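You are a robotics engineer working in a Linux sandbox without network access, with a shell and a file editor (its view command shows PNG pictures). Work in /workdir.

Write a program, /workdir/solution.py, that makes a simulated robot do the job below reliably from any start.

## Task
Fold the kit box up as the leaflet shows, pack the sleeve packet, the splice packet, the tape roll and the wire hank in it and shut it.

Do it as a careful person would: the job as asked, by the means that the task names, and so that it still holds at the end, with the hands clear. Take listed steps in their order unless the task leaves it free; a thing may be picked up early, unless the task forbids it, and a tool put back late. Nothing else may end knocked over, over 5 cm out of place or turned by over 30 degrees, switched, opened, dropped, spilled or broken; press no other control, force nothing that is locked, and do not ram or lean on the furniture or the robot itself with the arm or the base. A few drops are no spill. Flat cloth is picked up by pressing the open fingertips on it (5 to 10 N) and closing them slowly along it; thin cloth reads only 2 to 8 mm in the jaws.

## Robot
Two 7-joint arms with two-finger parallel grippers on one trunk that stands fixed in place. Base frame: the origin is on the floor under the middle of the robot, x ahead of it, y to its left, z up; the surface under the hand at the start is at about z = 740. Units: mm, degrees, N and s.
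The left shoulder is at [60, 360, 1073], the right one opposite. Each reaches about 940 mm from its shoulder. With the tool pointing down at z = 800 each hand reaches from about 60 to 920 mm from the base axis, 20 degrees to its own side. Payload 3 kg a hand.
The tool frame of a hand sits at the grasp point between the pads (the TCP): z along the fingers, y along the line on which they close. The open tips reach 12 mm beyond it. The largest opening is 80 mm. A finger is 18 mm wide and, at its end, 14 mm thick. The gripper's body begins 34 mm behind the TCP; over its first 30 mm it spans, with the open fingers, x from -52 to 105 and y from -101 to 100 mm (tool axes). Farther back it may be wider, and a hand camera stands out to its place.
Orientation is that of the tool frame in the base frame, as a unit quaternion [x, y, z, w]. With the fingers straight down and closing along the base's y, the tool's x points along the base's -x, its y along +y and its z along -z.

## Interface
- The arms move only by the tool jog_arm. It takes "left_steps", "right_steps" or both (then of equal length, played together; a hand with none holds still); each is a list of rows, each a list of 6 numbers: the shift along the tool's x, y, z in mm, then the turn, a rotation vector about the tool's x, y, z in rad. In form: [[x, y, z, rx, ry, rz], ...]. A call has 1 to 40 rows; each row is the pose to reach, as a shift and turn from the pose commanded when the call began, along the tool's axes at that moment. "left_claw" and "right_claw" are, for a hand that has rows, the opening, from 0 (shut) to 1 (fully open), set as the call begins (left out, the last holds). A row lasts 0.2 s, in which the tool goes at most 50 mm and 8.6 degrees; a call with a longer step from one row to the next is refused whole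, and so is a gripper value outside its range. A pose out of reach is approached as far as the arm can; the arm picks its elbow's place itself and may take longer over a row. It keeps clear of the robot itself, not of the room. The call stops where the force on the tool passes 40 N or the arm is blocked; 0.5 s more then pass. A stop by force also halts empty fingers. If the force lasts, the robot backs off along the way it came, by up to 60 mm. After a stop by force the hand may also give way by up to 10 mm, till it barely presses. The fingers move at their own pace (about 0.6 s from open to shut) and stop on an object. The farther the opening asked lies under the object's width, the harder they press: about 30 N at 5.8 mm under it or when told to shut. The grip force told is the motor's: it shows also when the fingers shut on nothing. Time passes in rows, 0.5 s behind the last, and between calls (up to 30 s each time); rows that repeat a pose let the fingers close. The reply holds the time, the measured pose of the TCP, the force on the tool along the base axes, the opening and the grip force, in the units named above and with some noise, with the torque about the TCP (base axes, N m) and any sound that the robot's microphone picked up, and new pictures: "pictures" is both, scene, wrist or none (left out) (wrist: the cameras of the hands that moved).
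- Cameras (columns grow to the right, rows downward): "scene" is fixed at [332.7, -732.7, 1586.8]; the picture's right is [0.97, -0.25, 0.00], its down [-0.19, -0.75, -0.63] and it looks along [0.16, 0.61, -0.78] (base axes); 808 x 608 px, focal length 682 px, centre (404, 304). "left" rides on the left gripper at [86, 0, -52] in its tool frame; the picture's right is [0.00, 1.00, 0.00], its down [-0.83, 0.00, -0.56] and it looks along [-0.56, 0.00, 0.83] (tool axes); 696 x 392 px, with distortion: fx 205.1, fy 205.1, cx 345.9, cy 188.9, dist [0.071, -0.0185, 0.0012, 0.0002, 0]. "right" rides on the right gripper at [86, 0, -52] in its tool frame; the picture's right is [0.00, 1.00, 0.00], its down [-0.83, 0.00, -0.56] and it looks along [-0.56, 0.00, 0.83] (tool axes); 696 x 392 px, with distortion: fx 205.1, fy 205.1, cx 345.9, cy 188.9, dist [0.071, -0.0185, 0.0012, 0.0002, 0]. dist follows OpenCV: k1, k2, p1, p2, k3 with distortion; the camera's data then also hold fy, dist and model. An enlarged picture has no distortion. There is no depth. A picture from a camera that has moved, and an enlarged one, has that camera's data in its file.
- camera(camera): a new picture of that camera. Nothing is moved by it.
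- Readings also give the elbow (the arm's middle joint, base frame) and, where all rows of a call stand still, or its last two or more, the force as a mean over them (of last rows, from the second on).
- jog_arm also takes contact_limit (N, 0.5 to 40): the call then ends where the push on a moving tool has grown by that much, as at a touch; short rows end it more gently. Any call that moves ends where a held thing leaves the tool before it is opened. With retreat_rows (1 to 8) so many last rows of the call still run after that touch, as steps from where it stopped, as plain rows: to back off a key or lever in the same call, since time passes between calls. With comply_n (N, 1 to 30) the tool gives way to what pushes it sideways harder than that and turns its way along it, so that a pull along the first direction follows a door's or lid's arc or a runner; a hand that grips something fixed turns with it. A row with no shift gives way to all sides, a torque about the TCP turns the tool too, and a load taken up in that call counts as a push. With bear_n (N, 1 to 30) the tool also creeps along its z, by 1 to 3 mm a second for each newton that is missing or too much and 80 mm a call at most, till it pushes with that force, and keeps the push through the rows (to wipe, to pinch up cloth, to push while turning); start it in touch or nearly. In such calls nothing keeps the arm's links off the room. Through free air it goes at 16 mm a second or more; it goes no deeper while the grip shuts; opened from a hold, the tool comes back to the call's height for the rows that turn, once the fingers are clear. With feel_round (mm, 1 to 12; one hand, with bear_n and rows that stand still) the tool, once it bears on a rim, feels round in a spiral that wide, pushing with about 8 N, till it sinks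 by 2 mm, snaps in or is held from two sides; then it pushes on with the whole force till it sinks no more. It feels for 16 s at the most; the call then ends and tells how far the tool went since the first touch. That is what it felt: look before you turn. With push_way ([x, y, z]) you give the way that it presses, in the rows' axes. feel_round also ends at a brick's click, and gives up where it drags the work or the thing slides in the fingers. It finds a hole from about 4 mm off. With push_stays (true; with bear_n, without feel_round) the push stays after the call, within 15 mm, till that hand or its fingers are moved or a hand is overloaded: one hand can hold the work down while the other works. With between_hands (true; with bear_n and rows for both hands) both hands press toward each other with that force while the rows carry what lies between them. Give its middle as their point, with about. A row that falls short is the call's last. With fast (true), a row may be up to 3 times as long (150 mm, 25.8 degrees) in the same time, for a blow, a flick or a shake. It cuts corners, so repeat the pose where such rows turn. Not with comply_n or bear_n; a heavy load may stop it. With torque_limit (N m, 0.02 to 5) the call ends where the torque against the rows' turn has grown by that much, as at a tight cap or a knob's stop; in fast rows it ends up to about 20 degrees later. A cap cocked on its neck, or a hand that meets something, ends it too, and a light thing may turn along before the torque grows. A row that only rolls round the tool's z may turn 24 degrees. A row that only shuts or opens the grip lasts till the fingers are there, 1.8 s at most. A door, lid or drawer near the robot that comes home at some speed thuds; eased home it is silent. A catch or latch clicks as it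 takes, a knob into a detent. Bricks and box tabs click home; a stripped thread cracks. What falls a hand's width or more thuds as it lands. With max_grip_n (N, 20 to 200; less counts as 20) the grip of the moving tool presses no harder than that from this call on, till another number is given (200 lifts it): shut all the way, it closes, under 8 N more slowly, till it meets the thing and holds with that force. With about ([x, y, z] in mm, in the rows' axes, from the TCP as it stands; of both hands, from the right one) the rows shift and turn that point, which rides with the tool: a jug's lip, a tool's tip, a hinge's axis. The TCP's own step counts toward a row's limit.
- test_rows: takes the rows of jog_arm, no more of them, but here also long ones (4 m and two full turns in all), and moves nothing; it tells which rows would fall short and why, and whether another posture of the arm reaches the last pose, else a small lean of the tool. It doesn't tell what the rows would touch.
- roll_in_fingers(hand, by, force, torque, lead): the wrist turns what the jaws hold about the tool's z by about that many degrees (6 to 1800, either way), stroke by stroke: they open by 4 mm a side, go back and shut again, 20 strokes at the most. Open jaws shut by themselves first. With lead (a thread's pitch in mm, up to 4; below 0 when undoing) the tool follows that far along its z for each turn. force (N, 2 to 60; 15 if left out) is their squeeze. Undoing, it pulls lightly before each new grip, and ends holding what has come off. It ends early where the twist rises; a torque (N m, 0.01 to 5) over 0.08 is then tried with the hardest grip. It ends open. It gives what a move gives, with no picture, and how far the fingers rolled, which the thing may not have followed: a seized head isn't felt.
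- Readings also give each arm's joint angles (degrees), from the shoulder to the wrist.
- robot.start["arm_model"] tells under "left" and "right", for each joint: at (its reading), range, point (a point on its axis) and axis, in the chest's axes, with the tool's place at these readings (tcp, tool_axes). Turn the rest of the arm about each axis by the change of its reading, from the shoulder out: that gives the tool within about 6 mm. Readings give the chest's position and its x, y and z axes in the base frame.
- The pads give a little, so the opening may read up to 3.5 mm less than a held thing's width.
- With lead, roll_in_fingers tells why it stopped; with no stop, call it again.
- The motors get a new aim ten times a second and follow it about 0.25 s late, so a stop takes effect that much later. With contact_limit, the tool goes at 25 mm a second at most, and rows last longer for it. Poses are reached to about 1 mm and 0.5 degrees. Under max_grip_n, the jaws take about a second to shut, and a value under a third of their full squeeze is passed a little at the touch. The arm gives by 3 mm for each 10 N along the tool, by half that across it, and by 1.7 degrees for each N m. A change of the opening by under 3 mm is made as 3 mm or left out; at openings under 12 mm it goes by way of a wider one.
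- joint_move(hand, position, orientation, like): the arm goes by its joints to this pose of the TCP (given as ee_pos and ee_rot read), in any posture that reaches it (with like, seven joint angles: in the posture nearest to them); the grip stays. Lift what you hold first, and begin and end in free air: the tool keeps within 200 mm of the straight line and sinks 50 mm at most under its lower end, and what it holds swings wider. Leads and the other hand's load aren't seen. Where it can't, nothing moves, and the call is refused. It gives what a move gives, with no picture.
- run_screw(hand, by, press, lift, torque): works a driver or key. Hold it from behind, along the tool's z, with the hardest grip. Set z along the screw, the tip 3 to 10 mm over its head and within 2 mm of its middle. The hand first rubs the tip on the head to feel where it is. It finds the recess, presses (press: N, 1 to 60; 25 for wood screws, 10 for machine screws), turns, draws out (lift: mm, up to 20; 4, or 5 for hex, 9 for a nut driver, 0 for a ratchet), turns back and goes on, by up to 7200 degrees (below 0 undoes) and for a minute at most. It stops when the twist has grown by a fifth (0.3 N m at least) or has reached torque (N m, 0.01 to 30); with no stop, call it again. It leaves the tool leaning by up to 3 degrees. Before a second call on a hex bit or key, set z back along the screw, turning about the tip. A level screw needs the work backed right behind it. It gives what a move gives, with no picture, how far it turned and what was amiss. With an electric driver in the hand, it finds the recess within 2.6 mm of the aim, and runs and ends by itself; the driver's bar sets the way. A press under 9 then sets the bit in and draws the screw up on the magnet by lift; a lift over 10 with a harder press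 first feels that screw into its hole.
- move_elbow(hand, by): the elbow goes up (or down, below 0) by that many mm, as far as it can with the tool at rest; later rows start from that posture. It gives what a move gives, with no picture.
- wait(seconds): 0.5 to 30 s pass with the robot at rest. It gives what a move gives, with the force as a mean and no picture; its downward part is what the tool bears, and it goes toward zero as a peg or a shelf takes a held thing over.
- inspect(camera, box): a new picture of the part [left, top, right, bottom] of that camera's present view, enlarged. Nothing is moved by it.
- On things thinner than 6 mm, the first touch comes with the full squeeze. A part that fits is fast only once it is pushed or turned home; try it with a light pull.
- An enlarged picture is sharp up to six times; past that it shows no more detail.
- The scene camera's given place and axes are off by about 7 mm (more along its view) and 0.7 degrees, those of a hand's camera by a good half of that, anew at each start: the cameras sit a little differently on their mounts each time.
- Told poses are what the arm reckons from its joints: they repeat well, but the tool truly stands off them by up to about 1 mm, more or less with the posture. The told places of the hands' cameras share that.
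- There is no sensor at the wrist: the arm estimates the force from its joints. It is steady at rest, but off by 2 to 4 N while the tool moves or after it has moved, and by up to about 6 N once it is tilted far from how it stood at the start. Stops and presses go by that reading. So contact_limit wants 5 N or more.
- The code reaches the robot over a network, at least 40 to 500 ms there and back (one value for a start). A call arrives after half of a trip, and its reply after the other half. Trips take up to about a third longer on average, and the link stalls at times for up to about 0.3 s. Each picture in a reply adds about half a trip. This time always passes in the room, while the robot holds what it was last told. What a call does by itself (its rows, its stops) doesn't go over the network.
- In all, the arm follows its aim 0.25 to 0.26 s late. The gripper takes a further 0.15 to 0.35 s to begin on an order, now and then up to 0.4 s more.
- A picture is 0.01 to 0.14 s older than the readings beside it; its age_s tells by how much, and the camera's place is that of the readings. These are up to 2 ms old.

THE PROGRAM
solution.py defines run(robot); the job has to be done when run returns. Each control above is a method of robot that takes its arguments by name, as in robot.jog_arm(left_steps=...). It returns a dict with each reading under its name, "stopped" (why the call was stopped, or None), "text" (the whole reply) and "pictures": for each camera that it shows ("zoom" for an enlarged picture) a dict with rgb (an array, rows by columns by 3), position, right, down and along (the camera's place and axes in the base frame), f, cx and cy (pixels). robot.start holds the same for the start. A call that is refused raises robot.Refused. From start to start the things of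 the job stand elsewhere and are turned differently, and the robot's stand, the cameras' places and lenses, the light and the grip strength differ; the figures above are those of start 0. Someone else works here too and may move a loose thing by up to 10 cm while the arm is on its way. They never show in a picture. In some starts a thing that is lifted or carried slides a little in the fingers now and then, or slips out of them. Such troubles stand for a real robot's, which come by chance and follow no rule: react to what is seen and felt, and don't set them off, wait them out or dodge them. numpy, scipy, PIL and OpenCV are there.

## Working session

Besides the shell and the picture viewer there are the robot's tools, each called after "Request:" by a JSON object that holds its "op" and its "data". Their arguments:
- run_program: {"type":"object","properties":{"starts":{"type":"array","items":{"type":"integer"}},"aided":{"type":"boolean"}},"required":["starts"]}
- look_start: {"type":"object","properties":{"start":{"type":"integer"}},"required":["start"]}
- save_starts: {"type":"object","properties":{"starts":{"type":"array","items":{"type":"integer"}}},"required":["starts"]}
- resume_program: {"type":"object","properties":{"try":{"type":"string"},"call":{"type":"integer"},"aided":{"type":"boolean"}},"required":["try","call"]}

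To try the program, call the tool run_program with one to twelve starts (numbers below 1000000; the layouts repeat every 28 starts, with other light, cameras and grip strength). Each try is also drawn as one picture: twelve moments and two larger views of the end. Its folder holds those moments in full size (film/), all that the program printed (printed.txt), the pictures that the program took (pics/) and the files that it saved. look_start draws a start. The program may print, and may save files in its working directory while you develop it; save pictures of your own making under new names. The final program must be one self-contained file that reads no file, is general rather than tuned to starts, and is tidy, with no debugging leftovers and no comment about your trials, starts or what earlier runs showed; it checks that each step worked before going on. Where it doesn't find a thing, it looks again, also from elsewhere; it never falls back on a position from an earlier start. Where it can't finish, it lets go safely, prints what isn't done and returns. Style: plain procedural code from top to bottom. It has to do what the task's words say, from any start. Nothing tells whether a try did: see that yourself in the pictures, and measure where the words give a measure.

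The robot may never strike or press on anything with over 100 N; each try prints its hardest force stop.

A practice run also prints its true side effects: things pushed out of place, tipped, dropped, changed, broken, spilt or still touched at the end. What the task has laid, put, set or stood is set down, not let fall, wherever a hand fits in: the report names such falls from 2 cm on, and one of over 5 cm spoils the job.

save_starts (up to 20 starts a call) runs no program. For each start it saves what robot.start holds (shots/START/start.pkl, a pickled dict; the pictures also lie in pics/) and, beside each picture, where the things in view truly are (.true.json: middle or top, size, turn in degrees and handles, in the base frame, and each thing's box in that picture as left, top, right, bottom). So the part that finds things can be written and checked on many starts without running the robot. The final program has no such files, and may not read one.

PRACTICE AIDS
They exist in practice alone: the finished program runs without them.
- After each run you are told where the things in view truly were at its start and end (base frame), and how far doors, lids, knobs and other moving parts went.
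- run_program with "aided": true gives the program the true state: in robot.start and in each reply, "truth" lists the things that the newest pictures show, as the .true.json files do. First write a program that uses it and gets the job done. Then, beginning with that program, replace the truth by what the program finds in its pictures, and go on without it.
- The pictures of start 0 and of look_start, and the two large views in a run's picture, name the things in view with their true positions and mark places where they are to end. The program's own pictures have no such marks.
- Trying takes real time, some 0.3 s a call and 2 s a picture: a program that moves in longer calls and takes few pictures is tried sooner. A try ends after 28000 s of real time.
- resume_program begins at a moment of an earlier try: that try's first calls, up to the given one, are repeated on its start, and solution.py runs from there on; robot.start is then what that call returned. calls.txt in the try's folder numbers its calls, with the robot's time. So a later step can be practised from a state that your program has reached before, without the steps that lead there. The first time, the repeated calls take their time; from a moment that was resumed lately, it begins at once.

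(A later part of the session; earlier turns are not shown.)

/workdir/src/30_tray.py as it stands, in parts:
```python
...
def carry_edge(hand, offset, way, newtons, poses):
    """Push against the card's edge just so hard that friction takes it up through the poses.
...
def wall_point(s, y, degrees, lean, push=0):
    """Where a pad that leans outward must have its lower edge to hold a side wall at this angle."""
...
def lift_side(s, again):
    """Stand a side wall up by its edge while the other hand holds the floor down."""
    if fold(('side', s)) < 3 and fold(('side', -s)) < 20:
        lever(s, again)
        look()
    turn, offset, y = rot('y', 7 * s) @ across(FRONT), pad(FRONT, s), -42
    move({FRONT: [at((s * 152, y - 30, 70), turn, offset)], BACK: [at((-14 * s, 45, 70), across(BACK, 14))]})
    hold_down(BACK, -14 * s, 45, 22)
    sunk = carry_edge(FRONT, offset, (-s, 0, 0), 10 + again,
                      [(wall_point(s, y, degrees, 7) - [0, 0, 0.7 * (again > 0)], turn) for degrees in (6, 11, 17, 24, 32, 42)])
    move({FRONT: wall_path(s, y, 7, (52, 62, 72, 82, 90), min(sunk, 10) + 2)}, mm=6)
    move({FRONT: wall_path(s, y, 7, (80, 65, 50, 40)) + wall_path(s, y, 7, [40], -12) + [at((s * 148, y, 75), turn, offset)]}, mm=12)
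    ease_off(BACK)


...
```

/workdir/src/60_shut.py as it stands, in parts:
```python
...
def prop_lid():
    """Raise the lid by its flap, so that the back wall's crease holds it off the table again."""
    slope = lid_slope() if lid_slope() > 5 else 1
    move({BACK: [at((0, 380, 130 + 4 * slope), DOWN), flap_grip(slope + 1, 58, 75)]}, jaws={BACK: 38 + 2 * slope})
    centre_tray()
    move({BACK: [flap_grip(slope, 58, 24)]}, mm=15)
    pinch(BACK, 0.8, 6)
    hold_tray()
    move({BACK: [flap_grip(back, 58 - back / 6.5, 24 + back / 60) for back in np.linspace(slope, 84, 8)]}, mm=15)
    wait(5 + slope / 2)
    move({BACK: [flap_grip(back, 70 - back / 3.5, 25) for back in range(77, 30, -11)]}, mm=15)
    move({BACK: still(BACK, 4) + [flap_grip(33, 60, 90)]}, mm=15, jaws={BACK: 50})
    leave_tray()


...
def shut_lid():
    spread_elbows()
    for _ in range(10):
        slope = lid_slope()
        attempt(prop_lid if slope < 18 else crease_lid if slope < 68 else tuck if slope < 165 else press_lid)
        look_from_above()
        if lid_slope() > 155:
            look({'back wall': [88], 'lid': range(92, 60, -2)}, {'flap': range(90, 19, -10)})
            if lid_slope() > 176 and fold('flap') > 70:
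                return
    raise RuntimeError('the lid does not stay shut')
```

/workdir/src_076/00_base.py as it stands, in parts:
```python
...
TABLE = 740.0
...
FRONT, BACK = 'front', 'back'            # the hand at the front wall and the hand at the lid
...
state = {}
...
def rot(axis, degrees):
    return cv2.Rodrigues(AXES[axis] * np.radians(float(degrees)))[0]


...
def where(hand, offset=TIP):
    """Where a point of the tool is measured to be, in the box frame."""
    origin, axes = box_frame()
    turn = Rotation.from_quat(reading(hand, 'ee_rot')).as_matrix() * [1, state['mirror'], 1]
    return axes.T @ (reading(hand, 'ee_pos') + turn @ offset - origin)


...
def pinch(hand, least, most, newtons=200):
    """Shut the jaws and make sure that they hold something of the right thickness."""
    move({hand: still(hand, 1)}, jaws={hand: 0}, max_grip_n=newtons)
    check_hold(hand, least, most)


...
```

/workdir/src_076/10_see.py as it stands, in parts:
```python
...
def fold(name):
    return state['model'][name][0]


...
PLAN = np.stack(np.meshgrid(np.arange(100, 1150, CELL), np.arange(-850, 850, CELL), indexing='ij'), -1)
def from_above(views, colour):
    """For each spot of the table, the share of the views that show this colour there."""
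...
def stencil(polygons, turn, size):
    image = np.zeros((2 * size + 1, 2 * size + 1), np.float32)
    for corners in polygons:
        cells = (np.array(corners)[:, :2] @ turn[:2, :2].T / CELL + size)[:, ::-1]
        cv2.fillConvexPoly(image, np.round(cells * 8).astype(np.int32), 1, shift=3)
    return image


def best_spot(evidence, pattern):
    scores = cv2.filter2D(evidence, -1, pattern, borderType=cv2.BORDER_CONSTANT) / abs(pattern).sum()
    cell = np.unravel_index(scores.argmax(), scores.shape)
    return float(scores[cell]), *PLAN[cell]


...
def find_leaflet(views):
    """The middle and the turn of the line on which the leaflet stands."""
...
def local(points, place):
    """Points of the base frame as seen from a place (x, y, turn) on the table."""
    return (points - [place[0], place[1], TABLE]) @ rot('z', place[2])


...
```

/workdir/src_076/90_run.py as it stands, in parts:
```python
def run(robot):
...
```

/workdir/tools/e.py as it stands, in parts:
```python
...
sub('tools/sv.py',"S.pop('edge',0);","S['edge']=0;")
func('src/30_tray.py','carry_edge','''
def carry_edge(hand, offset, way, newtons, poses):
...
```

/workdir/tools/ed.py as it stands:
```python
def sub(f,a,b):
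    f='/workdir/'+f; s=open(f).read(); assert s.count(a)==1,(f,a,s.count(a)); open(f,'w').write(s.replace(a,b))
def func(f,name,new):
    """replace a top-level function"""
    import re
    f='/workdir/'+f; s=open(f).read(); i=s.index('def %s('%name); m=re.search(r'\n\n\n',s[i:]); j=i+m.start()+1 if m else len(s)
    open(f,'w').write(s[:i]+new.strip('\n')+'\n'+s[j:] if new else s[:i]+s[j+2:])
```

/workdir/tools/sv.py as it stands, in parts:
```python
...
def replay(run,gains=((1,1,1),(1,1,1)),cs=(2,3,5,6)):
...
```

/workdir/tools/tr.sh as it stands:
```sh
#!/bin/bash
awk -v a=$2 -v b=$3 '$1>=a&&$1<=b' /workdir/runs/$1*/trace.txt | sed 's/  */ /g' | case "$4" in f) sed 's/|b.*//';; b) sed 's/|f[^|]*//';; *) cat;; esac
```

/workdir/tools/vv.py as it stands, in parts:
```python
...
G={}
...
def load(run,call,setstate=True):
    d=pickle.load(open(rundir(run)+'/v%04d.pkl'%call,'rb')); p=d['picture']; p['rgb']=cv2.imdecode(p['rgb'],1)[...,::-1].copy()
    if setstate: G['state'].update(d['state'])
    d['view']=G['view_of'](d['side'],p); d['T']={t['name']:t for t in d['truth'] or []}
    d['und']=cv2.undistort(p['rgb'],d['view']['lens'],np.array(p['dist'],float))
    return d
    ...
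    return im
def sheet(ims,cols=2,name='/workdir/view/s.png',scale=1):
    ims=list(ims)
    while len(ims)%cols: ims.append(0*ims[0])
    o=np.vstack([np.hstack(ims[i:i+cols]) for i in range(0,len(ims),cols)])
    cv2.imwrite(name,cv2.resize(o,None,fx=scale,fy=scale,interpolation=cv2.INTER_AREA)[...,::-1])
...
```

```bash
cd /workdir; python tools/sm.py 081; tail -qn1 runs/081*/printed.txt
```

```text
081_start168 [554 9 12] edge 355.0 ends [-585 665] leaf [1145 -605 0]; pick tap; put_ tap; pick sle; put_ sle; carr ; cal [528.4, -80.3, 0.1]; #57; l:Ls=7 Rs=1; l:Ls=12 Rs=7; ls:Ls=46; ls:Rs=45; bs:Rs=81 Rf=-1 Rb=-1; bs:Ls=84; #176; te:Rf=87; te:Lf=88; te:Rb=87; te:Lb=90; #240; lf:F=20 T=1 I=1; rf:Ls=90 Lf=90 Rf=90 F=89 T=96 I=55  tilt2; <291 SOUND heard: click, click>; st:T=91 I=88; gt:w9.6 Rs=89 I=89; #306; rb:; tw:Rw=56; tw:Lw=57; ff:T=90 Fl=59; bw:Rw=90; bw:Lw=89; #404; pick tap; pack tap; pick spl; pack spl; pick sle; pack sle; pick wir; pack wir; #483; pl:d[-0 -8 -0]; pl:I=88 B=28; cl:B=50 L=45; (546 look n112 0.9% d[0 -4 -0]); t:Rb=90 B=88 L=94 Fl=86; #572 DONE t1196
081_start170 [495 -61 18] edge 260.0 ends [-570 665] leaf [675 -105 10]; pick tap; put_ tap; pick spl; put_ spl; carr ; cal [439.5, -81.5, 0.2]; #58; l:Ls=7 Rs=1; l:Ls=13 Rs=6; ls:Ls=46; ls:Rs=44; bs:Rs=82; bs:Ls=84; #175; te:Rf=87; te:Lf=89; te:Rb=87; te:Lb=89; #239; lf:F=4 I=-1; lf:F=20 T=2 I=1; <293 STOP row 6 (right hand): the held thing left the tool; t>; <296 STOP row 3 (right hand): the held thing left the tool; t>; <301 STOP row 5 (right hand): the held thing left the tool; t>; rf:Rs=90 Rf=90 F=89 T=96 I=56  tilt2; <303 STOP row 3 (right hand): the held thing left the tool; t>; <313 SOUND heard: click, click>; st:T=91 I=89; gt:w9.6 I=90; #326; rb:; tw:Rw=57; tw:Lw=57 Fl=-7; ff:Fl=59; bw:Rw=89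; bw:Lw=89; #424; pick tap; pack tap; pick spl; pack spl; pick sle; pack sle; pick wir; pack wir; #503; pl:I=89 B=25; cl:B=50 L=46; t:Rb=90 B=88 L=94 Fl=86; #572 DONE t1178
081_start171 [615 -89 36] edge 405.0 ends [-680 570] leaf [860 -160 6]; pick sle; put_ sle; pick wir; put_ wir; carr ; cal [560.1, -81.4, 0.2]; #68; l:Ls=7 Rs=1; l:Ls=15 Rs=6 Rb=1; ls:Ls=47; ls:Rs=45; bs:Rs=81 Rf=-1 Rb=-1; bs:Ls=84; #191; te:Rf=87; te:Lf=90; te:Rb=87; te:Lb=89; #255; lf:F=14 T=7; <291 STOP row 6 (right hand): the held thing left the tool; t>; rf:Rs=89 Rf=90 F=88 T=90 I=63  tilt2; <303 STOP row 2 (right hand): the held thing left the tool; t>; <312 SOUND heard: click, click>; st:F=90 T=92 I=88; gt:w9.7 Ls=90 I=89; #328; rb:; tw:Rw=56; tw:Lw=56 Fl=-4; ff:Fl=59; bw:Rw=89; bw:Lw=89; #427; pick tap; pack tap; <458 STOP row 3 (right hand): the held thing left the tool; t>; pick spl; 
  !!460 put_aside right splice packet [558 -78 1] ('the splice packet has slipped out of the jaws')  |f [255.4 -366.4 38.8] F[-1 0 -1] w0.0 |b [-129.0 480.0 249.7] F[0 0 0] w79.9
  ; pick spl; pack spl; pick sle; pack sle; pick wir; pack wir; #536; pl:B=25; cl:B=50 L=45; t:Rb=90 B=88 L=94 Fl=86; #605 DONE t1202
081_start172 [535 -43 19] edge 405.0 ends [-675 575] leaf [855 -130 3]; pick wir; put_ wir; carr ; cal [563.4, -78.9, 0.6]; #42; l:Ls=7 Rs=1; 
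  !!82 lever 1 0 ('the edge slipped off the finger') Ls=53 Rs=25 B=7 Rw=2 d[12 -2 0] tilt25 |f [-42.7 -33.8 125.3] F[-5 -1 2] w79.9 |b [130.5 62.8 6.2] F[2 -1 16] w0.0
  ; 
  !!103 lift_side -1 0 ('the edge slipped off the finger') Ls=32  |f [-80.8 -41.5 7.1] F[-2 1 0] w79.9 |b [14.8 44.6 5.2] F[-5 1 21] w79.7
  ; 
  !!124 lift_side -1 1 ('the edge slipped off the finger') Ls=32  |f [-81.3 -42.4 6.8] F[-7 2 5] w79.9 |b [15.8 44.2 5.6] F[-5 1 19] w79.7
  ; 
  !!145 lift_side -1 2 ('the edge slipped off the finger') Ls=32  |f [-81.5 -41.9 6.7] F[-10 1 4] w79.9 |b [15.4 44.3 5.4] F[-4 1 19] w79.2
  ; 
  !!166 lift_side -1 3 ('the edge slipped off the finger') Ls=33  |f [-79.4 -42.2 6.4] F[-8 0 5] w79.9 |b [15.6 44.4 5.4] F[-5 0 20] w79.4
  ; 
  !!172 raise_sides ('one side does not stay folded')  |f [-1.6 -130.9 149.8] F[-2 1 -1] w79.9 |b [-0.5 189.4 149.7] F[-1 -1 0] w79.7
  
081_start173 [561 -148 3] edge 405.0 ends [-725 525] leaf [780 -90 -8]; carr ; cal [559.3, -79.8, -0.0]; #26; l:Ls=7 Rs=1; l:Ls=17 Rs=7; ls:Ls=47; ls:Rs=46; bs:Rs=81 Rf=-1 Rb=-1; bs:Rs=84; bs:Ls=84; #166; te:Rf=88; te:Lf=88; te:Rb=87; te:Lb=90 F=-1; #231; lf:F=17 T=7 I=1; <265 STOP row 4 (right hand): the held thing left the tool; t>; rf:Ls=90 Lf=90 Rf=90 F=89 T=96 I=56  tilt2; <275 STOP row 2 (right hand): the held thing left the tool; t>; <284 SOUND heard: click, click>; st:T=91 I=88; gt:w9.5 Rs=89 I=90; #299; rb:F=90; tw:Rw=57; tw:Lw=57 Fl=-5; ff:T=90 Fl=59; bw:Rw=90; bw:Lw=90; #399; pick tap; pack tap; pick spl; pack spl; pick sle; put_ sle; pack sle; pick sle; pack sle; pick wir; pack wir; #500; pl:B=25; cl:B=50 L=45; t:Rb=90 B=88 L=93 Fl=87; #570 DONE t1275
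081_start180 [505 120 -19] edge 260.0 ends [-615 620] leaf [670 120 -8]; pick sle; put_ sle; pick wir; put_ wir; carr ; cal [438.0, 78.9, -0.2]; #57; l:Ls=1 Rs=7; l:Ls=6 Rs=12; ls:Rs=46; ls:Ls=46; bs:Ls=82; bs:Rs=84; #177; te:Lf=87; te:Rf=89; te:Lb=87; te:Rb=90; #241; lf:F=16 T=7 I=1; <274 STOP row 5 (left hand): the held thing left the tool; th>; rf:Rs=90 Lf=90 F=89 T=96 I=57  tilt2; <291 SOUND heard: click, click>; st:T=92 I=88; gt:w9.6 Ls=90 F=90 I=89; #305; rb:; tw:Lw=56; tw:Rw=56 Fl=-5; <356 SHORT left row 3 (row 3: the arm would meet the other arm; short b>; 
  !!356 fold_flap ('the left arm does not reach its pose') Fl=100  |f [-0.5 168.1 41.5] F[-2 -1 -3] w80.0 |b [0.8 329.2 25.0] F[2 0 3] w2.8
  ; bw:B=3 Lw=89; (382 look wing+1:96 n254 2.9%); bw:Rw=88; #399; pick tap; pack tap; pick spl; pack spl; pick sle; pack sle; pick wir; pack wir; #483; pl:I=87 d[1 11 -0]; pl:B=26; cl:B=50 L=45; t:Lb=90 B=88 L=94 Fl=86; #574 DONE t1203
The kit box is folded, packed and shut.
The kit box is folded, packed and shut.
The kit box is folded, packed and shut.
Stopped, as one side does not stay folded. Not done: raising the side walls, turning the ears in, locking the front wall, folding the back wall, the wings and the flap, packing the things, shutting the lid.
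The kit box is folded, packed and shut.
The kit box is folded, packed and shut.
```

```bash
cd /workdir; grep -v "find_thing\|choose" runs/081_start172/log.txt | cut -c1-130 | tail -22; bash tools/tr.sh 081_start172 66 103 | cut -c1-170
```

```text
 30   57 carry_blank [560 -80 0]  d[2 0 0]
 42   70 calibrate [563.4, -78.9, 0.6] [-1.9, 1.3, 3.6, 0.1, 0.1, -0.6, 0.3] [1.8, 4.1, 5.5, 0.2, 0.1, -0.4, 0.0] n767 d[-1 -1 -1]
 42   70 lay_out  d[-1 -1 -1]
 60  103 lever -1 0  Ls=7 Rs=1 d[-2 -0 0]
 63  105 look  side-1:5 n305 0.1% Lw=1 d[-1 -1 0]
 82  133   FAIL lever 1 0 RuntimeError('the edge slipped off the finger') Ls=53 Rs=25 B=7 Rw=2 d[12 -2 0] tilt25 |f [-42.7 -33.8 1
 85  141 let_go  Ls=25 Rs=7 B=-0 d[12 1 1]
 88  143 look  side+1:7 n239 0.2% d[-0 -1 -0]
103  163   FAIL lift_side -1 0 RuntimeError('the edge slipped off the finger') Ls=32 d[1 -2 -0] |f [-80.8 -41.5 7.1] F[-2 1 0] w79
106  171 let_go  Ls=25 d[1 -1 -0]
109  173 look  side-1:22 n287 0.1% d[-1 -2 -0]
124  194   FAIL lift_side -1 1 RuntimeError('the edge slipped off the finger') Ls=32 d[0 -2 -0] |f [-81.3 -42.4 6.8] F[-7 2 5] w79
127  201 let_go  Ls=26 d[0 -1 -0]
130  203 look  side-1:22 n292 0.1% d[-0 -1 -0]
145  224   FAIL lift_side -1 2 RuntimeError('the edge slipped off the finger') Ls=32 d[1 -2 -0] |f [-81.5 -41.9 6.7] F[-10 1 4] w7
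148  232 let_go  Ls=26 d[1 -1 -0]
151  233 look  side-1:23 n279 0.1% d[-0 -1 -0]
166  254   FAIL lift_side -1 3 RuntimeError('the edge slipped off the finger') Ls=33 d[1 -1 -0] |f [-79.4 -42.2 6.4] F[-8 0 5] w79
169  263 let_go  Ls=26 d[1 -0 -0]
172  265 look  side-1:23 n297 0.1% d[-0 -1 -0]
172  265   FAIL raise_sides RuntimeError('one side does not stay folded') d[-0 -1 -0] |f [-1.6 -130.9 149.8] F[-2 1 -1] w79.9 |b [
175  271 let_go  d[-0 -1 -0]
66 112 press Rs=-0 d[-0 -2 0] |f [-112.2 -31.8 51.6] F[0 0 1] w79.9 |b [126.8 62.2 6.2] F[-5 -1 11] w0.0
67 113 press d[-0 -2 0] |f [-112.3 -31.9 51.7] F[0 0 1] w79.9 |b [126.8 62.0 6.0] F[-5 -2 15] w0.0
68 115 press d[-0 -2 0] |f [-112.4 -31.9 51.8] F[0 0 1] w79.9 |b [126.8 62.0 5.9] F[-8 0 21] w0.0
69 116 carry_edge d[-0 -2 0] |f [-111.9 -31.8 7.7] F[-2 1 1] w79.9 |b [126.9 62.0 5.9] F[-7 -1 21] w0.0
70 118 carry_edge d[-0 -2 0] |f [-110.0 -32.5 2.6] F[-2 1 1] w79.9 |b [126.9 62.0 5.9] F[-7 0 21] w0.0
71 119 lean_on d[-0 -2 0] |f [-104.2 -32.5 2.3] F[-6 0 3] w79.9 |b [127.1 62.0 5.9] F[-7 0 21] w0.0
72 120 lean_on d[2 -2 0] |f [-102.4 -33.5 2.4] F[-7 0 1] w79.9 |b [128.4 62.0 6.1] F[-3 -1 18] w0.0
73 121 lean_on d[2 -2 0] |f [-101.7 -33.5 2.0] F[-9 -2 2] w79.9 |b [128.9 62.1 6.1] F[-2 -1 18] w0.0
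74 123 lean_on Ls=12 d[3 -2 0] |f [-100.1 -33.9 6.9] F[-6 -1 -2] w79.9 |b [129.4 62.5 5.9] F[1 -1 17] w0.0
75 124 lean_on Ls=19 Rs=2 d[4 -2 0] tilt2 |f [-96.7 -34.2 21.0] F[-8 -2 -1] w79.9 |b [130.2 62.7 6.2] F[2 -2 16] w0.0
76 125 lean_on Ls=24 Rs=6 B=2 d[4 -2 0] tilt6 |f [-92.4 -34.1 41.6] F[-10 -3 1] w79.9 |b [130.4 62.7 6.2] F[4 -2 15] w0.0
77 127 lean_on Ls=27 Rs=12 B=4 Rw=1 d[6 -2 0] tilt12 |f [-85.3 -34.3 65.7] F[-7 -2 0] w79.9 |b [130.4 62.8 6.2] F[4 -2 15] w0.0
78 128 lean_on Ls=36 Rs=17 B=5 d[8 -2 0] tilt17 |f [-70.8 -34.3 92.8] F[-9 -1 1] w79.9 |b [130.5 62.8 6.2] F[3 -1 16] w0.0
79 130 lean_on Ls=42 Rs=26 B=8 Rw=2 d[13 -2 0] tilt26 |f [-50.1 -33.9 125.3] F[-6 -3 1] w79.9 |b [130.5 62.8 6.2] F[3 -1 16] w0.0
80 131 lean_on Ls=44 d[13 -2 0] tilt26 |f [-48.4 -33.9 125.7] F[-6 -3 2] w79.9 |b [130.5 62.8 6.2] F[3 -1 16] w0.0
81 132 lean_on Ls=49 d[13 -2 0] tilt25 |f [-45.4 -34.0 125.3] F[-5 -2 2] w79.9 |b [130.5 62.8 6.2] F[3 -1 16] w0.0
82 133 lean_on Ls=53 d[12 -2 0] tilt25 |f [-42.7 -33.8 125.3] F[-5 -1 2] w79.9 |b [130.5 62.8 6.2] F[2 -1 16] w0.0
83 134 let_go Rs=25 d[12 -2 0] tilt25 |f [-42.7 -33.9 125.3] F[-5 -1 2] w79.9 |b [130.5 62.8 6.2] F[3 -1 16] w0.0
84 136 free_hand Ls=25 Rs=3 F=0 B=1 d[3 -2 0] tilt3 |f [-42.7 -62.7 155.8] F[-1 1 -2] w79.9 |b [130.4 62.8 6.2] F[2 0 17] w0.0
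85 141 free_hand Rs=7 d[12 1 1] |f [-42.6 -62.7 155.4] F[1 1 -2] w79.9 |b [126.7 126.2 99.8] F[-1 -1 -1] w20.2
86 143 look d[12 1 1] |f [0.3 -130.7 149.9] F[-1 1 0] w79.9 |b [-0.2 190.4 149.9] F[-2 -1 -2] w79.7
89 145 lift_side d[-0 -1 -0] |f [-112.7 -71.8 74.9] F[-1 0 1] w79.9 |b [14.2 44.5 69.3] F[0 0 -1] w79.7
90 146 hold_down d[-0 -1 -0] |f [-112.9 -71.3 74.8] F[-2 0 1] w79.9 |b [14.7 44.8 69.8] F[-1 -1 0] w79.7
91 148 press d[-0 -1 -0] |f [-113.0 -71.4 74.8] F[-2 0 1] w79.9 |b [13.4 44.6 8.4] F[-1 -1 1] w79.7
92 150 press d[-0 -1 -0] |f [-113.0 -71.3 74.9] F[-2 0 1] w79.9 |b [13.6 45.3 5.6] F[-3 1 9] w79.7
93 151 press d[-0 -1 -0] |f [-113.3 -71.4 75.2] F[-2 0 1] w79.9 |b [13.7 45.3 5.4] F[-6 3 17] w79.7
94 152 press d[-0 -1 -0] |f [-113.3 -71.4 75.2] F[-2 0 1] w79.9 |b [13.8 45.2 5.4] F[-8 4 22] w79.7
95 154 carry_edge d[-0 -1 -0] |f [-112.2 -41.6 12.5] F[0 0 1] w79.9 |b [14.0 45.1 5.4] F[-7 4 22] w79.7
96 156 carry_edge d[-0 -1 -0] |f [-109.6 -41.5 7.1] F[-1 0 4] w79.9 |b [14.1 45.0 5.4] F[-6 3 21] w79.7
97 157 lean_on d[-0 -2 -0] |f [-102.2 -41.9 6.9] F[-1 0 1] w79.9 |b [14.3 44.9 5.2] F[-6 3 21] w79.7
98 158 lean_on d[-0 -2 -0] |f [-98.4 -42.2 6.8] F[-3 0 2] w79.9 |b [14.4 44.8 5.2] F[-6 3 22] w79.7
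99 159 lean_on d[-0 -2 -0] |f [-94.0 -42.6 6.9] F[-2 -1 2] w79.9 |b [14.5 44.8 5.2] F[-6 2 21] w79.7
100 160 lean_on Ls=26 d[1 -2 -0] |f [-89.9 -41.7 6.6] F[-2 0 2] w79.9 |b [14.5 44.8 5.2] F[-5 1 20] w79.7
101 161 lean_on Ls=28 d[1 -2 -0] |f [-85.9 -41.9 7.0] F[-8 0 11] w79.9 |b [14.6 44.7 5.2] F[-6 2 21] w79.7
102 162 lean_on d[1 -2 -0] |f [-85.6 -42.0 6.9] F[-4 0 2] w79.9 |b [14.7 44.7 5.2] F[-5 1 21] w79.7
103 163 lean_on Ls=32 d[1 -2 -0] |f [-80.8 -41.5 7.1] F[-2 1 0] w79.9 |b [14.8 44.6 5.2] F[-5 1 21] w79.7
```

```bash
cd /workdir && bash tools/tr.sh 081_start168 486 505 | cut -c1-170; echo; bash tools/tr.sh 081_start180 490 505 | cut -c1-170; cat tools/sv.py
```

```text
486 965 spread_elbow d[1 -1 -0] |f [-0.2 -170.4 300.3] F[0 1 0] w80.0 |b [0.1 299.3 300.5] F[0 -1 0] w80.0
487 969 prop_lid d[1 -1 -0] |f [-0.0 -169.2 300.5] F[0 1 0] w80.0 |b [0.7 368.9 73.8] F[-2 0 1] w40.0
488 972 straddle_front d[1 -1 -0] |f [0.4 -92.9 70.6] F[0 1 1] w41.5 |b [0.5 368.4 74.0] F[-3 0 1] w40.0
489 973 straddle_front d[1 -1 -0] |f [-0.1 -93.1 34.1] F[1 2 -1] w41.5 |b [0.4 368.6 74.1] F[-3 0 2] w40.0
490 976 centre_tray d[1 -1 -0] |f [-0.1 -93.1 34.1] F[1 2 -1] w12.7 |b [0.4 368.6 74.0] F[-2 0 2] w40.0
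491 978 centre_tray d[1 -1 -0] |f [-0.1 -93.3 104.3] F[1 3 0] w39.7 |b [0.4 368.6 73.9] F[-3 0 1] w40.0
492 980 prop_lid d[1 -1 -0] |f [-0.1 -93.1 104.2] F[-1 2 0] w39.7 |b [0.4 343.0 25.9] F[-2 -2 2] w40.0
493 981 pinch d[1 -3 -0] |f [-0.1 -92.9 104.2] F[-1 2 0] w39.7 |b [0.3 343.5 25.6] F[-2 -1 2] w2.8
494 984 hold_down d[-0 -3 -0] |f [0.3 -87.3 123.9] F[-1 3 -1] w49.9 |b [0.2 343.4 25.6] F[-3 -1 2] w2.8
495 986 press d[-0 -3 -0] |f [-0.7 -86.4 64.4] F[0 3 0] w49.9 |b [0.3 343.4 25.6] F[-2 -2 2] w2.8
496 988 press d[-0 -3 -0] |f [0.1 -86.1 60.4] F[0 4 3] w49.9 |b [0.2 343.3 25.6] F[-2 -2 2] w2.8
497 989 press d[-0 -3 -0] |f [0.4 -85.6 59.7] F[-1 5 14] w49.9 |b [0.1 343.3 25.7] F[-2 -2 3] w2.8
498 996 prop_lid I=88 L=8 Fl=48 d[-0 -23 -0] |f [0.1 -87.3 55.7] F[2 2 0] w49.9 |b [-0.9 104.7 255.8] F[3 0 -3] w2.8
499 1002 prop_lid d[-0 -23 -0] |f [0.1 -87.2 55.7] F[2 1 0] w49.9 |b [-0.8 104.6 255.7] F[2 0 -3] w2.8
500 1006 prop_lid L=1 Fl=62 d[-0 -6 -0] tilt2 |f [0.0 -86.8 56.2] F[1 2 0] w49.9 |b [-0.0 292.1 155.1] F[-1 -4 -2] w2.8
501 1009 prop_lid Fl=59 d[-0 -8 -0] |f [0.1 -87.0 56.0] F[1 2 -1] w49.9 |b [-0.4 288.7 219.7] F[0 -2 -1] w50.2
502 1010 leave_tray L=-1 d[-0 -8 -0] |f [-0.3 -89.8 71.9] F[0 2 -1] w49.9 |b [-0.4 288.8 219.3] F[0 -2 -1] w50.2
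503 1012 leave_tray d[-0 -8 -0] |f [-0.6 -250.4 85.0] F[-1 4 0] w49.9 |b [0.5 288.7 219.2] F[0 -1 -1] w50.2
504 1015 look d[-0 -8 -0] |f [1.3 -169.2 299.5] F[1 2 -1] w79.7 |b [0.2 299.8 299.2] F[0 1 -2] w80.0

490 984 centre_tray d[2 -1 -0] |f [-0.1 -93.3 34.2] F[-1 -1 -2] w12.0 |b [0.3 361.5 99.2] F[0 -2 2] w50.8
491 986 centre_tray d[2 -1 -0] |f [-0.6 -93.3 104.3] F[-1 0 -2] w40.0 |b [0.3 361.5 99.2] F[0 -3 1] w50.8
492 988 prop_lid d[2 -1 -0] |f [-0.4 -93.3 104.2] F[-1 0 -2] w40.0 |b [-0.0 341.7 48.8] F[-1 0 2] w50.8
493 989 pinch Fl=64 d[2 6 -0] |f [-0.4 -93.3 104.1] F[-1 0 -2] w40.0 |b [0.1 342.2 48.9] F[-1 0 2] w1.6
494 992 hold_down Fl=62 d[1 7 -0] |f [0.3 -87.7 122.7] F[0 0 -2] w50.0 |b [-0.0 341.9 48.9] F[1 -1 1] w1.6
495 994 press d[1 7 -0] |f [-0.7 -86.4 65.7] F[-2 0 -2] w50.0 |b [-0.0 341.9 48.9] F[0 0 1] w1.6
496 996 press d[1 7 -0] |f [-0.4 -86.3 59.1] F[-2 1 -1] w50.0 |b [0.1 341.9 48.9] F[0 0 2] w1.6
497 997 press d[1 7 -0] |f [0.3 -86.3 55.6] F[-2 1 0] w50.0 |b [0.1 341.9 48.9] F[0 -2 1] w1.6
498 998 press d[1 7 -0] |f [-0.0 -85.9 54.1] F[-1 3 9] w50.0 |b [-0.0 341.9 48.9] F[0 -3 1] w1.6
499 999 press d[1 7 -0] |f [-0.0 -85.9 54.0] F[-1 3 12] w50.0 |b [-0.1 341.9 48.9] F[0 -3 1] w1.6
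500 1006 prop_lid I=87 L=10 Fl=56 d[1 40 -0] |f [0.2 -86.8 49.9] F[-2 0 -1] w50.0 |b [-0.0 105.1 256.0] F[4 0 0] w1.6
501 1014 prop_lid d[1 42 -0] |f [0.2 -86.7 49.9] F[-2 0 -1] w50.0 |b [-0.0 105.3 255.9] F[3 0 0] w1.6
502 1019 prop_lid L=2 Fl=63 d[1 11 -0] |f [-0.0 -86.5 50.4] F[-4 1 2] w50.0 |b [0.2 292.6 155.1] F[0 -4 0] w1.6
503 1022 prop_lid Fl=59 d[1 11 -0] |f [-0.0 -86.5 50.2] F[-3 1 1] w50.0 |b [0.3 289.5 219.3] F[0 -2 2] w50.4
504 1023 leave_tray d[1 11 -0] |f [-0.3 -89.5 72.5] F[-1 1 -1] w50.0 |b [0.4 289.5 219.2] F[0 -2 2] w50.4
505 1025 leave_tray L=-2 d[1 11 -0] |f [0.5 -248.3 84.5] F[-1 2 -4] w50.0 |b [0.1 289.7 219.3] F[1 -1 2] w50.4
"""replay survey on saved overviews, with made-up casts and exposures"""
from vv import *
import time
np.set_printoptions(precision=2,suppress=True,linewidth=150)
def replay(run,gains=((1,1,1),(1,1,1)),cs=(2,3,5,6)):
    D=[load(run,c) for c in cs]; T={}
    for d in D:
        T.update(d['T']); d['picture']['rgb']=np.clip(d['picture']['rgb']*np.array(gains[d['side']=='right']),0,255).astype(np.uint8)
    S=G['state']; S['edge']=0; S.pop('leaflet',0); S.update(cast={'left':np.zeros(2),'right':np.zeros(2)},things={},mirror=1); n=[0]
    def overview(t):
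        n[0]+=1
        if t: raise KeyError
        return [G['view_of'](d['side'],d['picture']) for d in D]
    G['overview']=overview
    try: G['survey'](); r='ok'
    except KeyError: r='AGAIN'
    t=T['kit box']
    print(run,gains,r,S['cast']['left'],S['cast']['right'],(np.array([*t['centre'][:2],G['wrap'](t['yaw'],180)])-S['model']['place']).round(),S.get('edge'),np.round(S.get('leaflet',[])),{k[:3]:int(np.linalg.norm(T[k]['centre'][:2]-p[:2])) for k,p in S['things'].items()})

    return D
if __name__=='__main__':
    for run in '055_start12 055_start3 051_start10 054_start19 060_start31 060_start33 060_start41 062_start37 062_start48 062_start50 062_start61'.split():
        for g in eval(sys.argv[1]): replay(run,g)
    replay('062_start61',cs=(19,20,22,23))
```

```bash
cd /workdir && cp src_076/60_shut.py src/60_shut.py && cd tools && python - <<'E'
from ed import *
sub('src/60_shut.py',"    pinch(BACK, 0.8, 6)\n","    pinch(BACK, 0.8, 6, 20)\n")
sub('src/30_tray.py',"""    sunk = carry_edge(FRONT, offset, (-s, 0, 0), 10 + again,
                      [(wall_point(s, y, degrees, 7) - [0, 0, 0.7 * (again > 0)], turn) for degrees in (6, 11, 17, 24, 32, 42)])
""","""    angles = [degrees for degrees in (6, 11, 17, 24, 32, 42) if degrees > fold(('side', s)) - 9]
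    sunk = carry_edge(FRONT, offset, (-s, 0, 0), 10 + again,
                      [(wall_point(s, y, degrees, 7) - [0, 0, 0.7 * (again > 0)], turn) for degrees in angles])
""")
E
cat vv.py; python - <<'E'
from sv import *
D=replay('081_start168')
views=[G['view_of'](d['side'],d['picture']) for d in D]
fa=G['from_above']
ev=fa(views,'white')-fa(views,'table')-fa(views,'card')
im=cv2.resize(((ev[::-1,::-1]+1)*127).clip(0,255).astype(np.uint8),None,fx=2,fy=2,interpolation=0)
top=np.vstack([np.hstack([D[0]['picture']['rgb'],D[1]['picture']['rgb']]),np.hstack([D[2]['picture']['rgb'],D[3]['picture']['rgb']])])
o=np.zeros((784+420,1392,3),np.uint8); o[:784]=top; o[784:,:680]=im[...,None]
cv2.imwrite('/workdir/view/s.png',o[...,::-1])
E
```

```text
"""helpers: load the src program and saved views"""
import glob,pickle,numpy as np,cv2,os,sys
G={}
exec(''.join(open(f).read() for f in sorted(glob.glob('/workdir/src/*.py'))),G)
G['state']['edge']=0; G['state']['cast']={'left':np.zeros(2),'right':np.zeros(2)}
def rundir(run): return sorted(glob.glob('/workdir/runs/%s*'%run))[0]
def load(run,call,setstate=True):
    d=pickle.load(open(rundir(run)+'/v%04d.pkl'%call,'rb')); p=d['picture']; p['rgb']=cv2.imdecode(p['rgb'],1)[...,::-1].copy()
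    if setstate: G['state'].update(d['state'])
    d['view']=G['view_of'](d['side'],p); d['T']={t['name']:t for t in d['truth'] or []}
    d['und']=cv2.undistort(p['rgb'],d['view']['lens'],np.array(p['dist'],float))
    return d
def calls(run): return [int(os.path.basename(f)[1:5]) for f in sorted(glob.glob(rundir(run)+'/v*.pkl'))]
def classes(v):
    o=np.zeros(v['warm'].shape+(3,),np.uint8)
    for k,c in dict(table=(0,110,0),card=(160,110,60),white=(255,255,255),red=(255,0,0),yellow=(255,255,0),blue=(0,0,255)).items(): o[v[k]]=c
    return o
def overlay(d):
    im=d['und'].copy(); fr=G['panel_frames']()
    for n,p in G['PANELS'].items():
        s,t=fr[n]; px,ok=G['project'](d['view'],(np.r_[p['rim']]+[0,0,1.5])@t.T+s)
        for q in px[ok]:
            if 0<=q[0]<695 and 0<=q[1]<391: im[int(round(q[1])),int(round(q[0]))]=(255,0,255)
    return im
def sheet(ims,cols=2,name='/workdir/view/s.png',scale=1):
    ims=list(ims)
    while len(ims)%cols: ims.append(0*ims[0])
    o=np.vstack([np.hstack(ims[i:i+cols]) for i in range(0,len(ims),cols)])
    cv2.imwrite(name,cv2.resize(o,None,fx=scale,fy=scale,interpolation=cv2.INTER_AREA)[...,::-1])
if __name__=='__main__':
    ims=[]
    for a in sys.argv[2:]:
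        r,c=a.split('/'); d=load(r,int(c))
        ims+={'c':lambda:[d['und'],classes(d['view'])],'o':lambda:[overlay(d)],'p':lambda:[d['und']]}[sys.argv[1]]()
    sheet(ims)
def relook(run,cs,*scans,pre=None,fn=None):
    D=[load(run,c) for c in cs]; it=iter([d['view'] for d in D]*3)
    G.update(move=lambda *a,**k:0,sync=lambda *a:0,snapshot=lambda h:next(it))
    if pre: G['expect'](pre)
    try: V=G['look'](*scans,spots=dict(list(G['LOW'].items())[:len(cs)])); c,t=G['overlap'](V)
    except RuntimeError as e: print(e); return D
    print(run,cs,G['state']['model']['place'].round(1),{n:round(G['fold'](n),1) for s in scans for n in s},'%.1f%%'%(100*t/c),'left',len(list(it)))
    return D
081_start168 ((1, 1, 1), (1, 1, 1)) ok [ 0.02 -0.04] [ 0.01 -0.03] [-0. -2.  0.] 355.0 [1145. -605.    0.] {'tap': 0, 'spl': 14, 'sle': 11, 'wir': 2}
```

View /workdir/view/s.png

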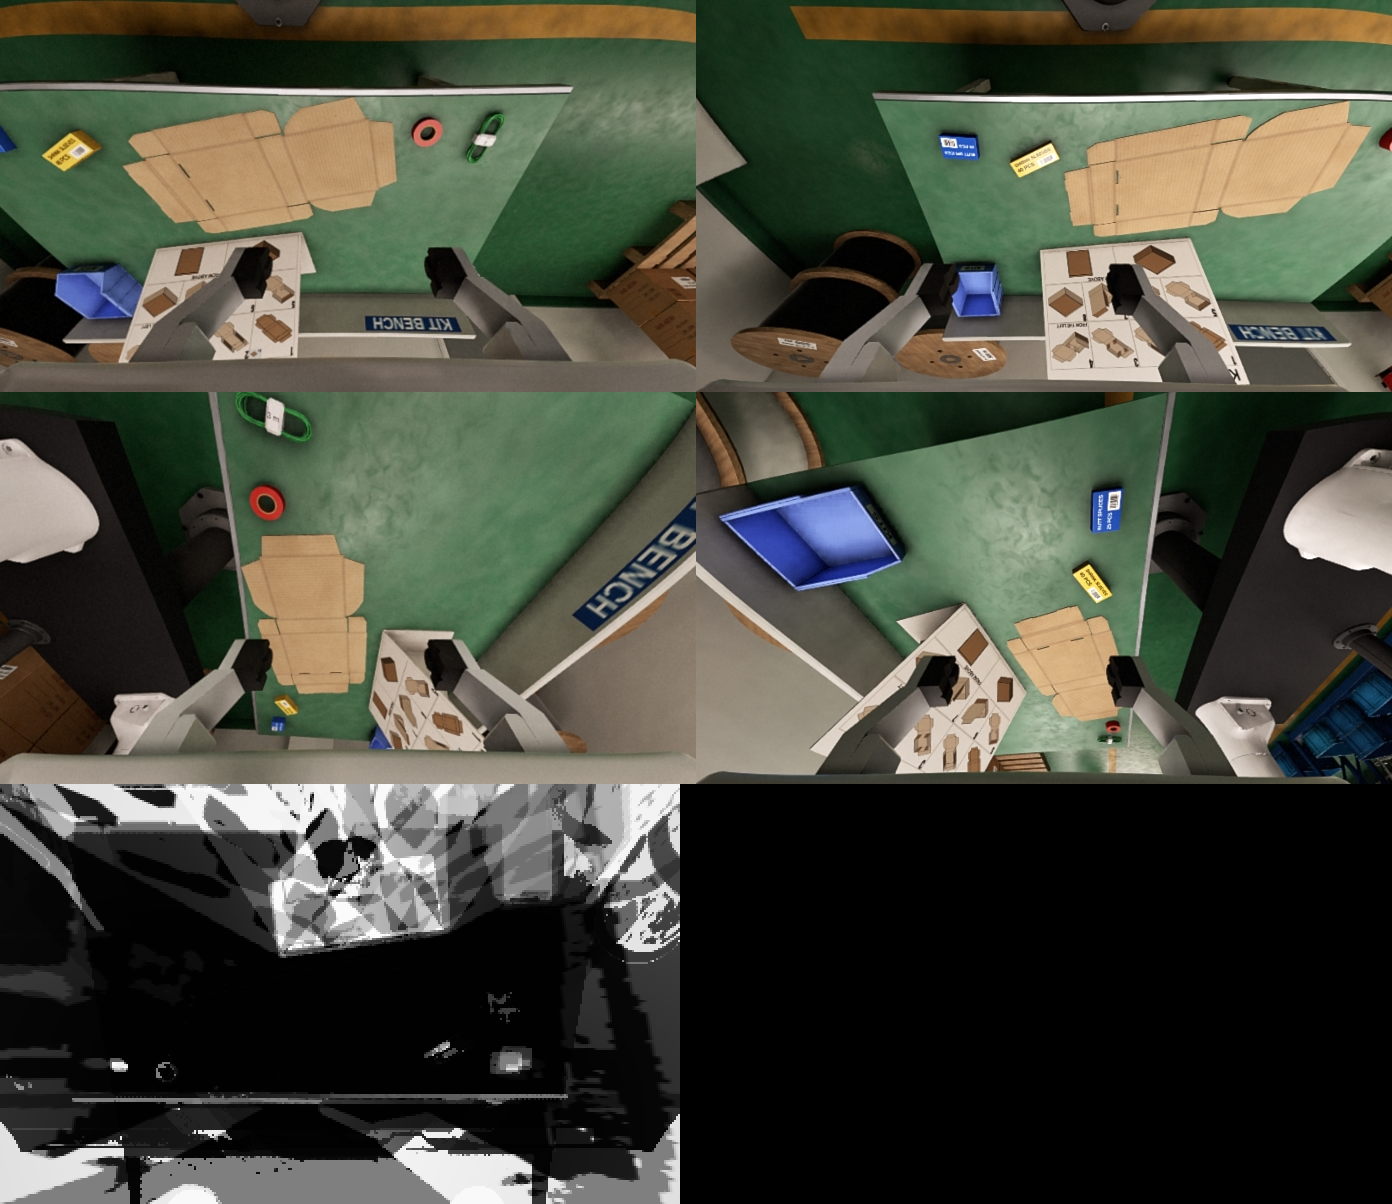

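```bash
cd /workdir; grep -n "angles = \[" src/30_tray.py; grep -n "pinch(BACK" src/60_shut.py; cd tools && python - <<'E'
from ed import *
func('src/10_see.py','find_leaflet','''def find_leaflet(views):
    """The middle and the turn of the line on which the leaflet stands."""
    x, y, _ = np.moveaxis(local(np.dstack([PLAN, np.full(PLAN.shape[:2], TABLE)]), state['model']['place']), 2, 0)
    blank = (abs(x) < 155) & (abs(y - 85 * state['mirror']) < 305)
    evidence = from_above(views, 'white') - from_above(views, 'table') + np.where(blank, -1, 1) * from_above(views, 'card')
    evidence[(PLAN[..., 0] < state['edge'] + 100) | (PLAN[..., 0] > min(state['edge'] + 620, 1080))] = -1
    spots = []
    for yaw in range(-40, 41):
        sheet = stencil([[(3, -207), (18, -207), (18, 207), (3, 207)]], rot('z', yaw), 56)
        around = stencil([[(-18, -245), (18, -245), (18, 245), (-18, 245)]], rot('z', yaw), 56)
        spots.append((*best_spot(evidence, 2 * sheet - around), yaw))
    score, *state['leaflet'] = max(spots)
    return score > 0.5
''')
E
cat > lf.py <<'E'
from vv import *
from multiprocessing import Pool
def one(run):
    try: D=[load(run,c) for c in (2,3,5,6)]
    except Exception as e: return None
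    S=G['state']; S['edge']=0; S.update(cast={'left':np.zeros(2),'right':np.zeros(2)},things={},mirror=1)
    V=[G['view_of'](d['side'],d['picture']) for d in D]
    for v in V[:2]: G['balance'](v)
    V=[G['view_of'](d['side'],d['picture']) for d in D]
    G['find_blank'](V); G['find_edge'](V)
    rec=[]; old=G['best_spot']
    def bs(e,p):
        rec.append(cv2.filter2D(e,-1,p,borderType=cv2.BORDER_CONSTANT)/abs(p).sum()); return old(e,p)
    G['best_spot']=bs; ok=G['find_leaflet'](V); G['best_spot']=old
    m=np.max(rec,0); x,y,yaw=S['leaflet']; P=G['PLAN']; far=(abs(P[...,0]-x)>110)|(abs(P[...,1]-y)>330)
    k=np.unravel_index((m*far).argmax(),m.shape)
    n=int(run.split('start')[1])
    return '%2d %s %s %.2f [%d %d %d] e+%d | 2nd %.2f e+%d %d'%(n%28,run[:3]+'_'+str(n),ok,m.max(),x,y,yaw,x-S['edge'],m[k],P[k][0]-S['edge'],P[k][1])
if __name__=='__main__':
    runs={}
    for d in sorted(glob.glob('/workdir/runs/0[6-9]*')):
        if os.path.exists(d+'/v0002.pkl'): runs[d.split('start')[1]]=os.path.basename(d)
    with Pool(4) as p: print('\n'.join(sorted(r for r in p.map(one,list(runs.values())) if r)))
E
nproc; time timeout 550 python lf.py
```

```text
84:    angles = [degrees for degrees in (6, 11, 17, 24, 32, 42) if degrees > fold(('side', s)) - 9]
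26:    pinch(BACK, 0.8, 6, 20)
2
 0 067_112 True 0.83 [745 -60 9] e+390 | 2nd 0.56 e+790 360
 0 081_168 True 0.74 [750 -60 9] e+395 | 2nd 0.56 e+790 -605
 1 066_113 True 0.74 [805 5 7] e+455 | 2nd 0.56 e+795 -605
 1 076_169 True 0.84 [800 15 6] e+450 | 2nd 0.56 e+795 440
 2 067_114 True 0.77 [670 -90 10] e+410 | 2nd 0.56 e+885 395
 2 081_170 True 0.88 [675 -105 10] e+415 | 2nd 0.56 e+885 395
 3 060_31 True 0.75 [855 -165 4] e+455 | 2nd 0.56 e+745 -605
 3 081_171 True 0.78 [860 -160 6] e+455 | 2nd 0.56 e+740 -605
 4 067_116 True 0.75 [860 -130 3] e+455 | 2nd 0.56 e+740 60
 4 081_172 True 0.80 [855 -130 3] e+450 | 2nd 0.56 e+740 -295
 5 060_33 True 0.85 [780 -85 -8] e+370 | 2nd 0.56 e+735 -605
 5 067_61 True 0.76 [785 -90 -8] e+380 | 2nd 0.56 e+740 -530
 5 081_173 True 0.76 [780 -90 -8] e+375 | 2nd 0.56 e+740 360
 6 071_146 True 0.77 [885 -50 9] e+430 | 2nd 0.56 e+690 -605
 7 067_119 True 0.81 [810 -45 17] e+405 | 2nd 0.56 e+740 -605
 8 071_120 True 0.85 [685 60 -5] e+375 | 2nd 0.56 e+835 -455
 9 062_37 True 0.81 [800 -95 -5] e+445 | 2nd 0.56 e+790 35
 9 066_149 True 0.85 [790 -100 -4] e+440 | 2nd 0.56 e+795 -605
11 071_123 True 0.82 [705 45 -15] e+400 | 2nd 0.56 e+840 395
12 081_180 True 0.72 [675 115 -7] e+415 | 2nd 0.56 e+885 395
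13 060_41 True 0.80 [675 35 14] e+420 | 2nd 0.56 e+890 -515
14 071_154 True 0.60 [895 55 0] e+445 | 2nd 0.56 e+695 -605
15 071_127 True 0.87 [680 -170 4] e+375 | 2nd 0.56 e+840 -605
16 074_184 True 0.76 [700 -15 -7] e+395 | 2nd 0.56 e+840 360
17 074_185 True 0.81 [745 -140 10] e+395 | 2nd 0.56 e+795 -605
18 076_186 True 0.73 [675 -15 -14] e+420 | 2nd 0.56 e+890 -605
19 074_187 True 0.83 [855 -45 9] e+450 | 2nd 0.56 e+740 240
20 062_48 True 0.68 [870 -65 2] e+420 | 2nd 0.56 e+695 -530
21 074_189 True 0.69 [845 -80 11] e+445 | 2nd 0.56 e+745 -530
22 066_50 True 0.83 [880 5 10] e+425 | 2nd 0.56 e+690 440
23 076_191 True 0.85 [750 45 -7] e+445 | 2nd 0.56 e+840 -585
24 071_136 True 0.71 [840 60 0] e+435 | 2nd 0.56 e+740 -570
25 076_193 True 0.71 [735 105 14] e+380 | 2nd 0.56 e+790 -605
26 076_194 True 0.62 [720 -55 8] e+370 | 2nd 0.56 e+795 -605
27 076_195 True 0.81 [820 10 3] e+370 | 2nd 0.56 e+695 395
real	0m50.910s
user	1m34.808s
sys	0m3.784s
```

```bash
cd /workdir/tools && python - <<'E'
from ed import *
sub('src/10_see.py',"cv2.BORDER_CONSTANT","cv2.BORDER_REPLICATE")
sub('src/10_see.py',"min(state['edge'] + 620, 1080)","state['edge'] + 620")
E
sed -i 's/BORDER_CONSTANT/BORDER_REPLICATE/; s/Pool(4)/Pool(2)/' lf.py; python lf.py | awk '{print $2,$4,$8,$11,$12,$13}' | paste - - - 
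```

```text
067_112 0.83 e+390 0.47 e+95 -430	081_168 0.74 e+395 0.42 e+95 -440	066_113 0.74 e+455 0.39 e+375 -330
076_169 0.84 e+450 0.38 e+95 -830	067_114 0.77 e+410 0.38 e+95 -630	081_170 0.88 e+415 0.44 e+95 845
060_31 0.75 e+455 0.46 e+325 -850	081_171 0.78 e+455 0.45 e+330 -850	067_116 0.75 e+455 0.49 e+325 -850
081_172 0.80 e+450 0.49 e+325 -850	060_33 0.85 e+370 0.47 e+310 -850	067_61 0.76 e+380 0.49 e+315 -850
081_173 0.76 e+375 0.47 e+310 -850	071_146 0.77 e+430 0.50 e+280 -850	067_119 0.81 e+405 0.39 e+135 -350
071_120 0.85 e+375 0.41 e+390 -845	062_37 0.81 e+445 0.47 e+355 -850	066_149 0.85 e+440 0.46 e+365 -850
071_123 0.82 e+400 0.44 e+95 -490	081_180 0.72 e+415 0.39 e+425 -845	060_41 0.80 e+420 0.45 e+95 -500
071_154 0.60 e+445 0.41 e+95 -680	071_127 0.87 e+375 0.48 e+390 -850	074_184 0.76 e+395 0.48 e+95 845
074_185 0.81 e+395 0.47 e+355 -850	076_186 0.73 e+420 0.44 e+410 -850	074_187 0.83 e+450 0.39 e+375 830
062_48 0.68 e+420 0.43 e+310 -850	074_189 0.69 e+445 0.49 e+320 -850	066_50 0.83 e+425 0.45 e+300 -850
076_191 0.85 e+445 0.40 e+95 845	071_136 0.71 e+435 0.38 e+515 395	076_193 0.71 e+380 0.40 e+365 -845
076_194 0.62 e+370 0.42 e+155 -280	076_195 0.81 e+370 0.50 e+300 -850	
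```

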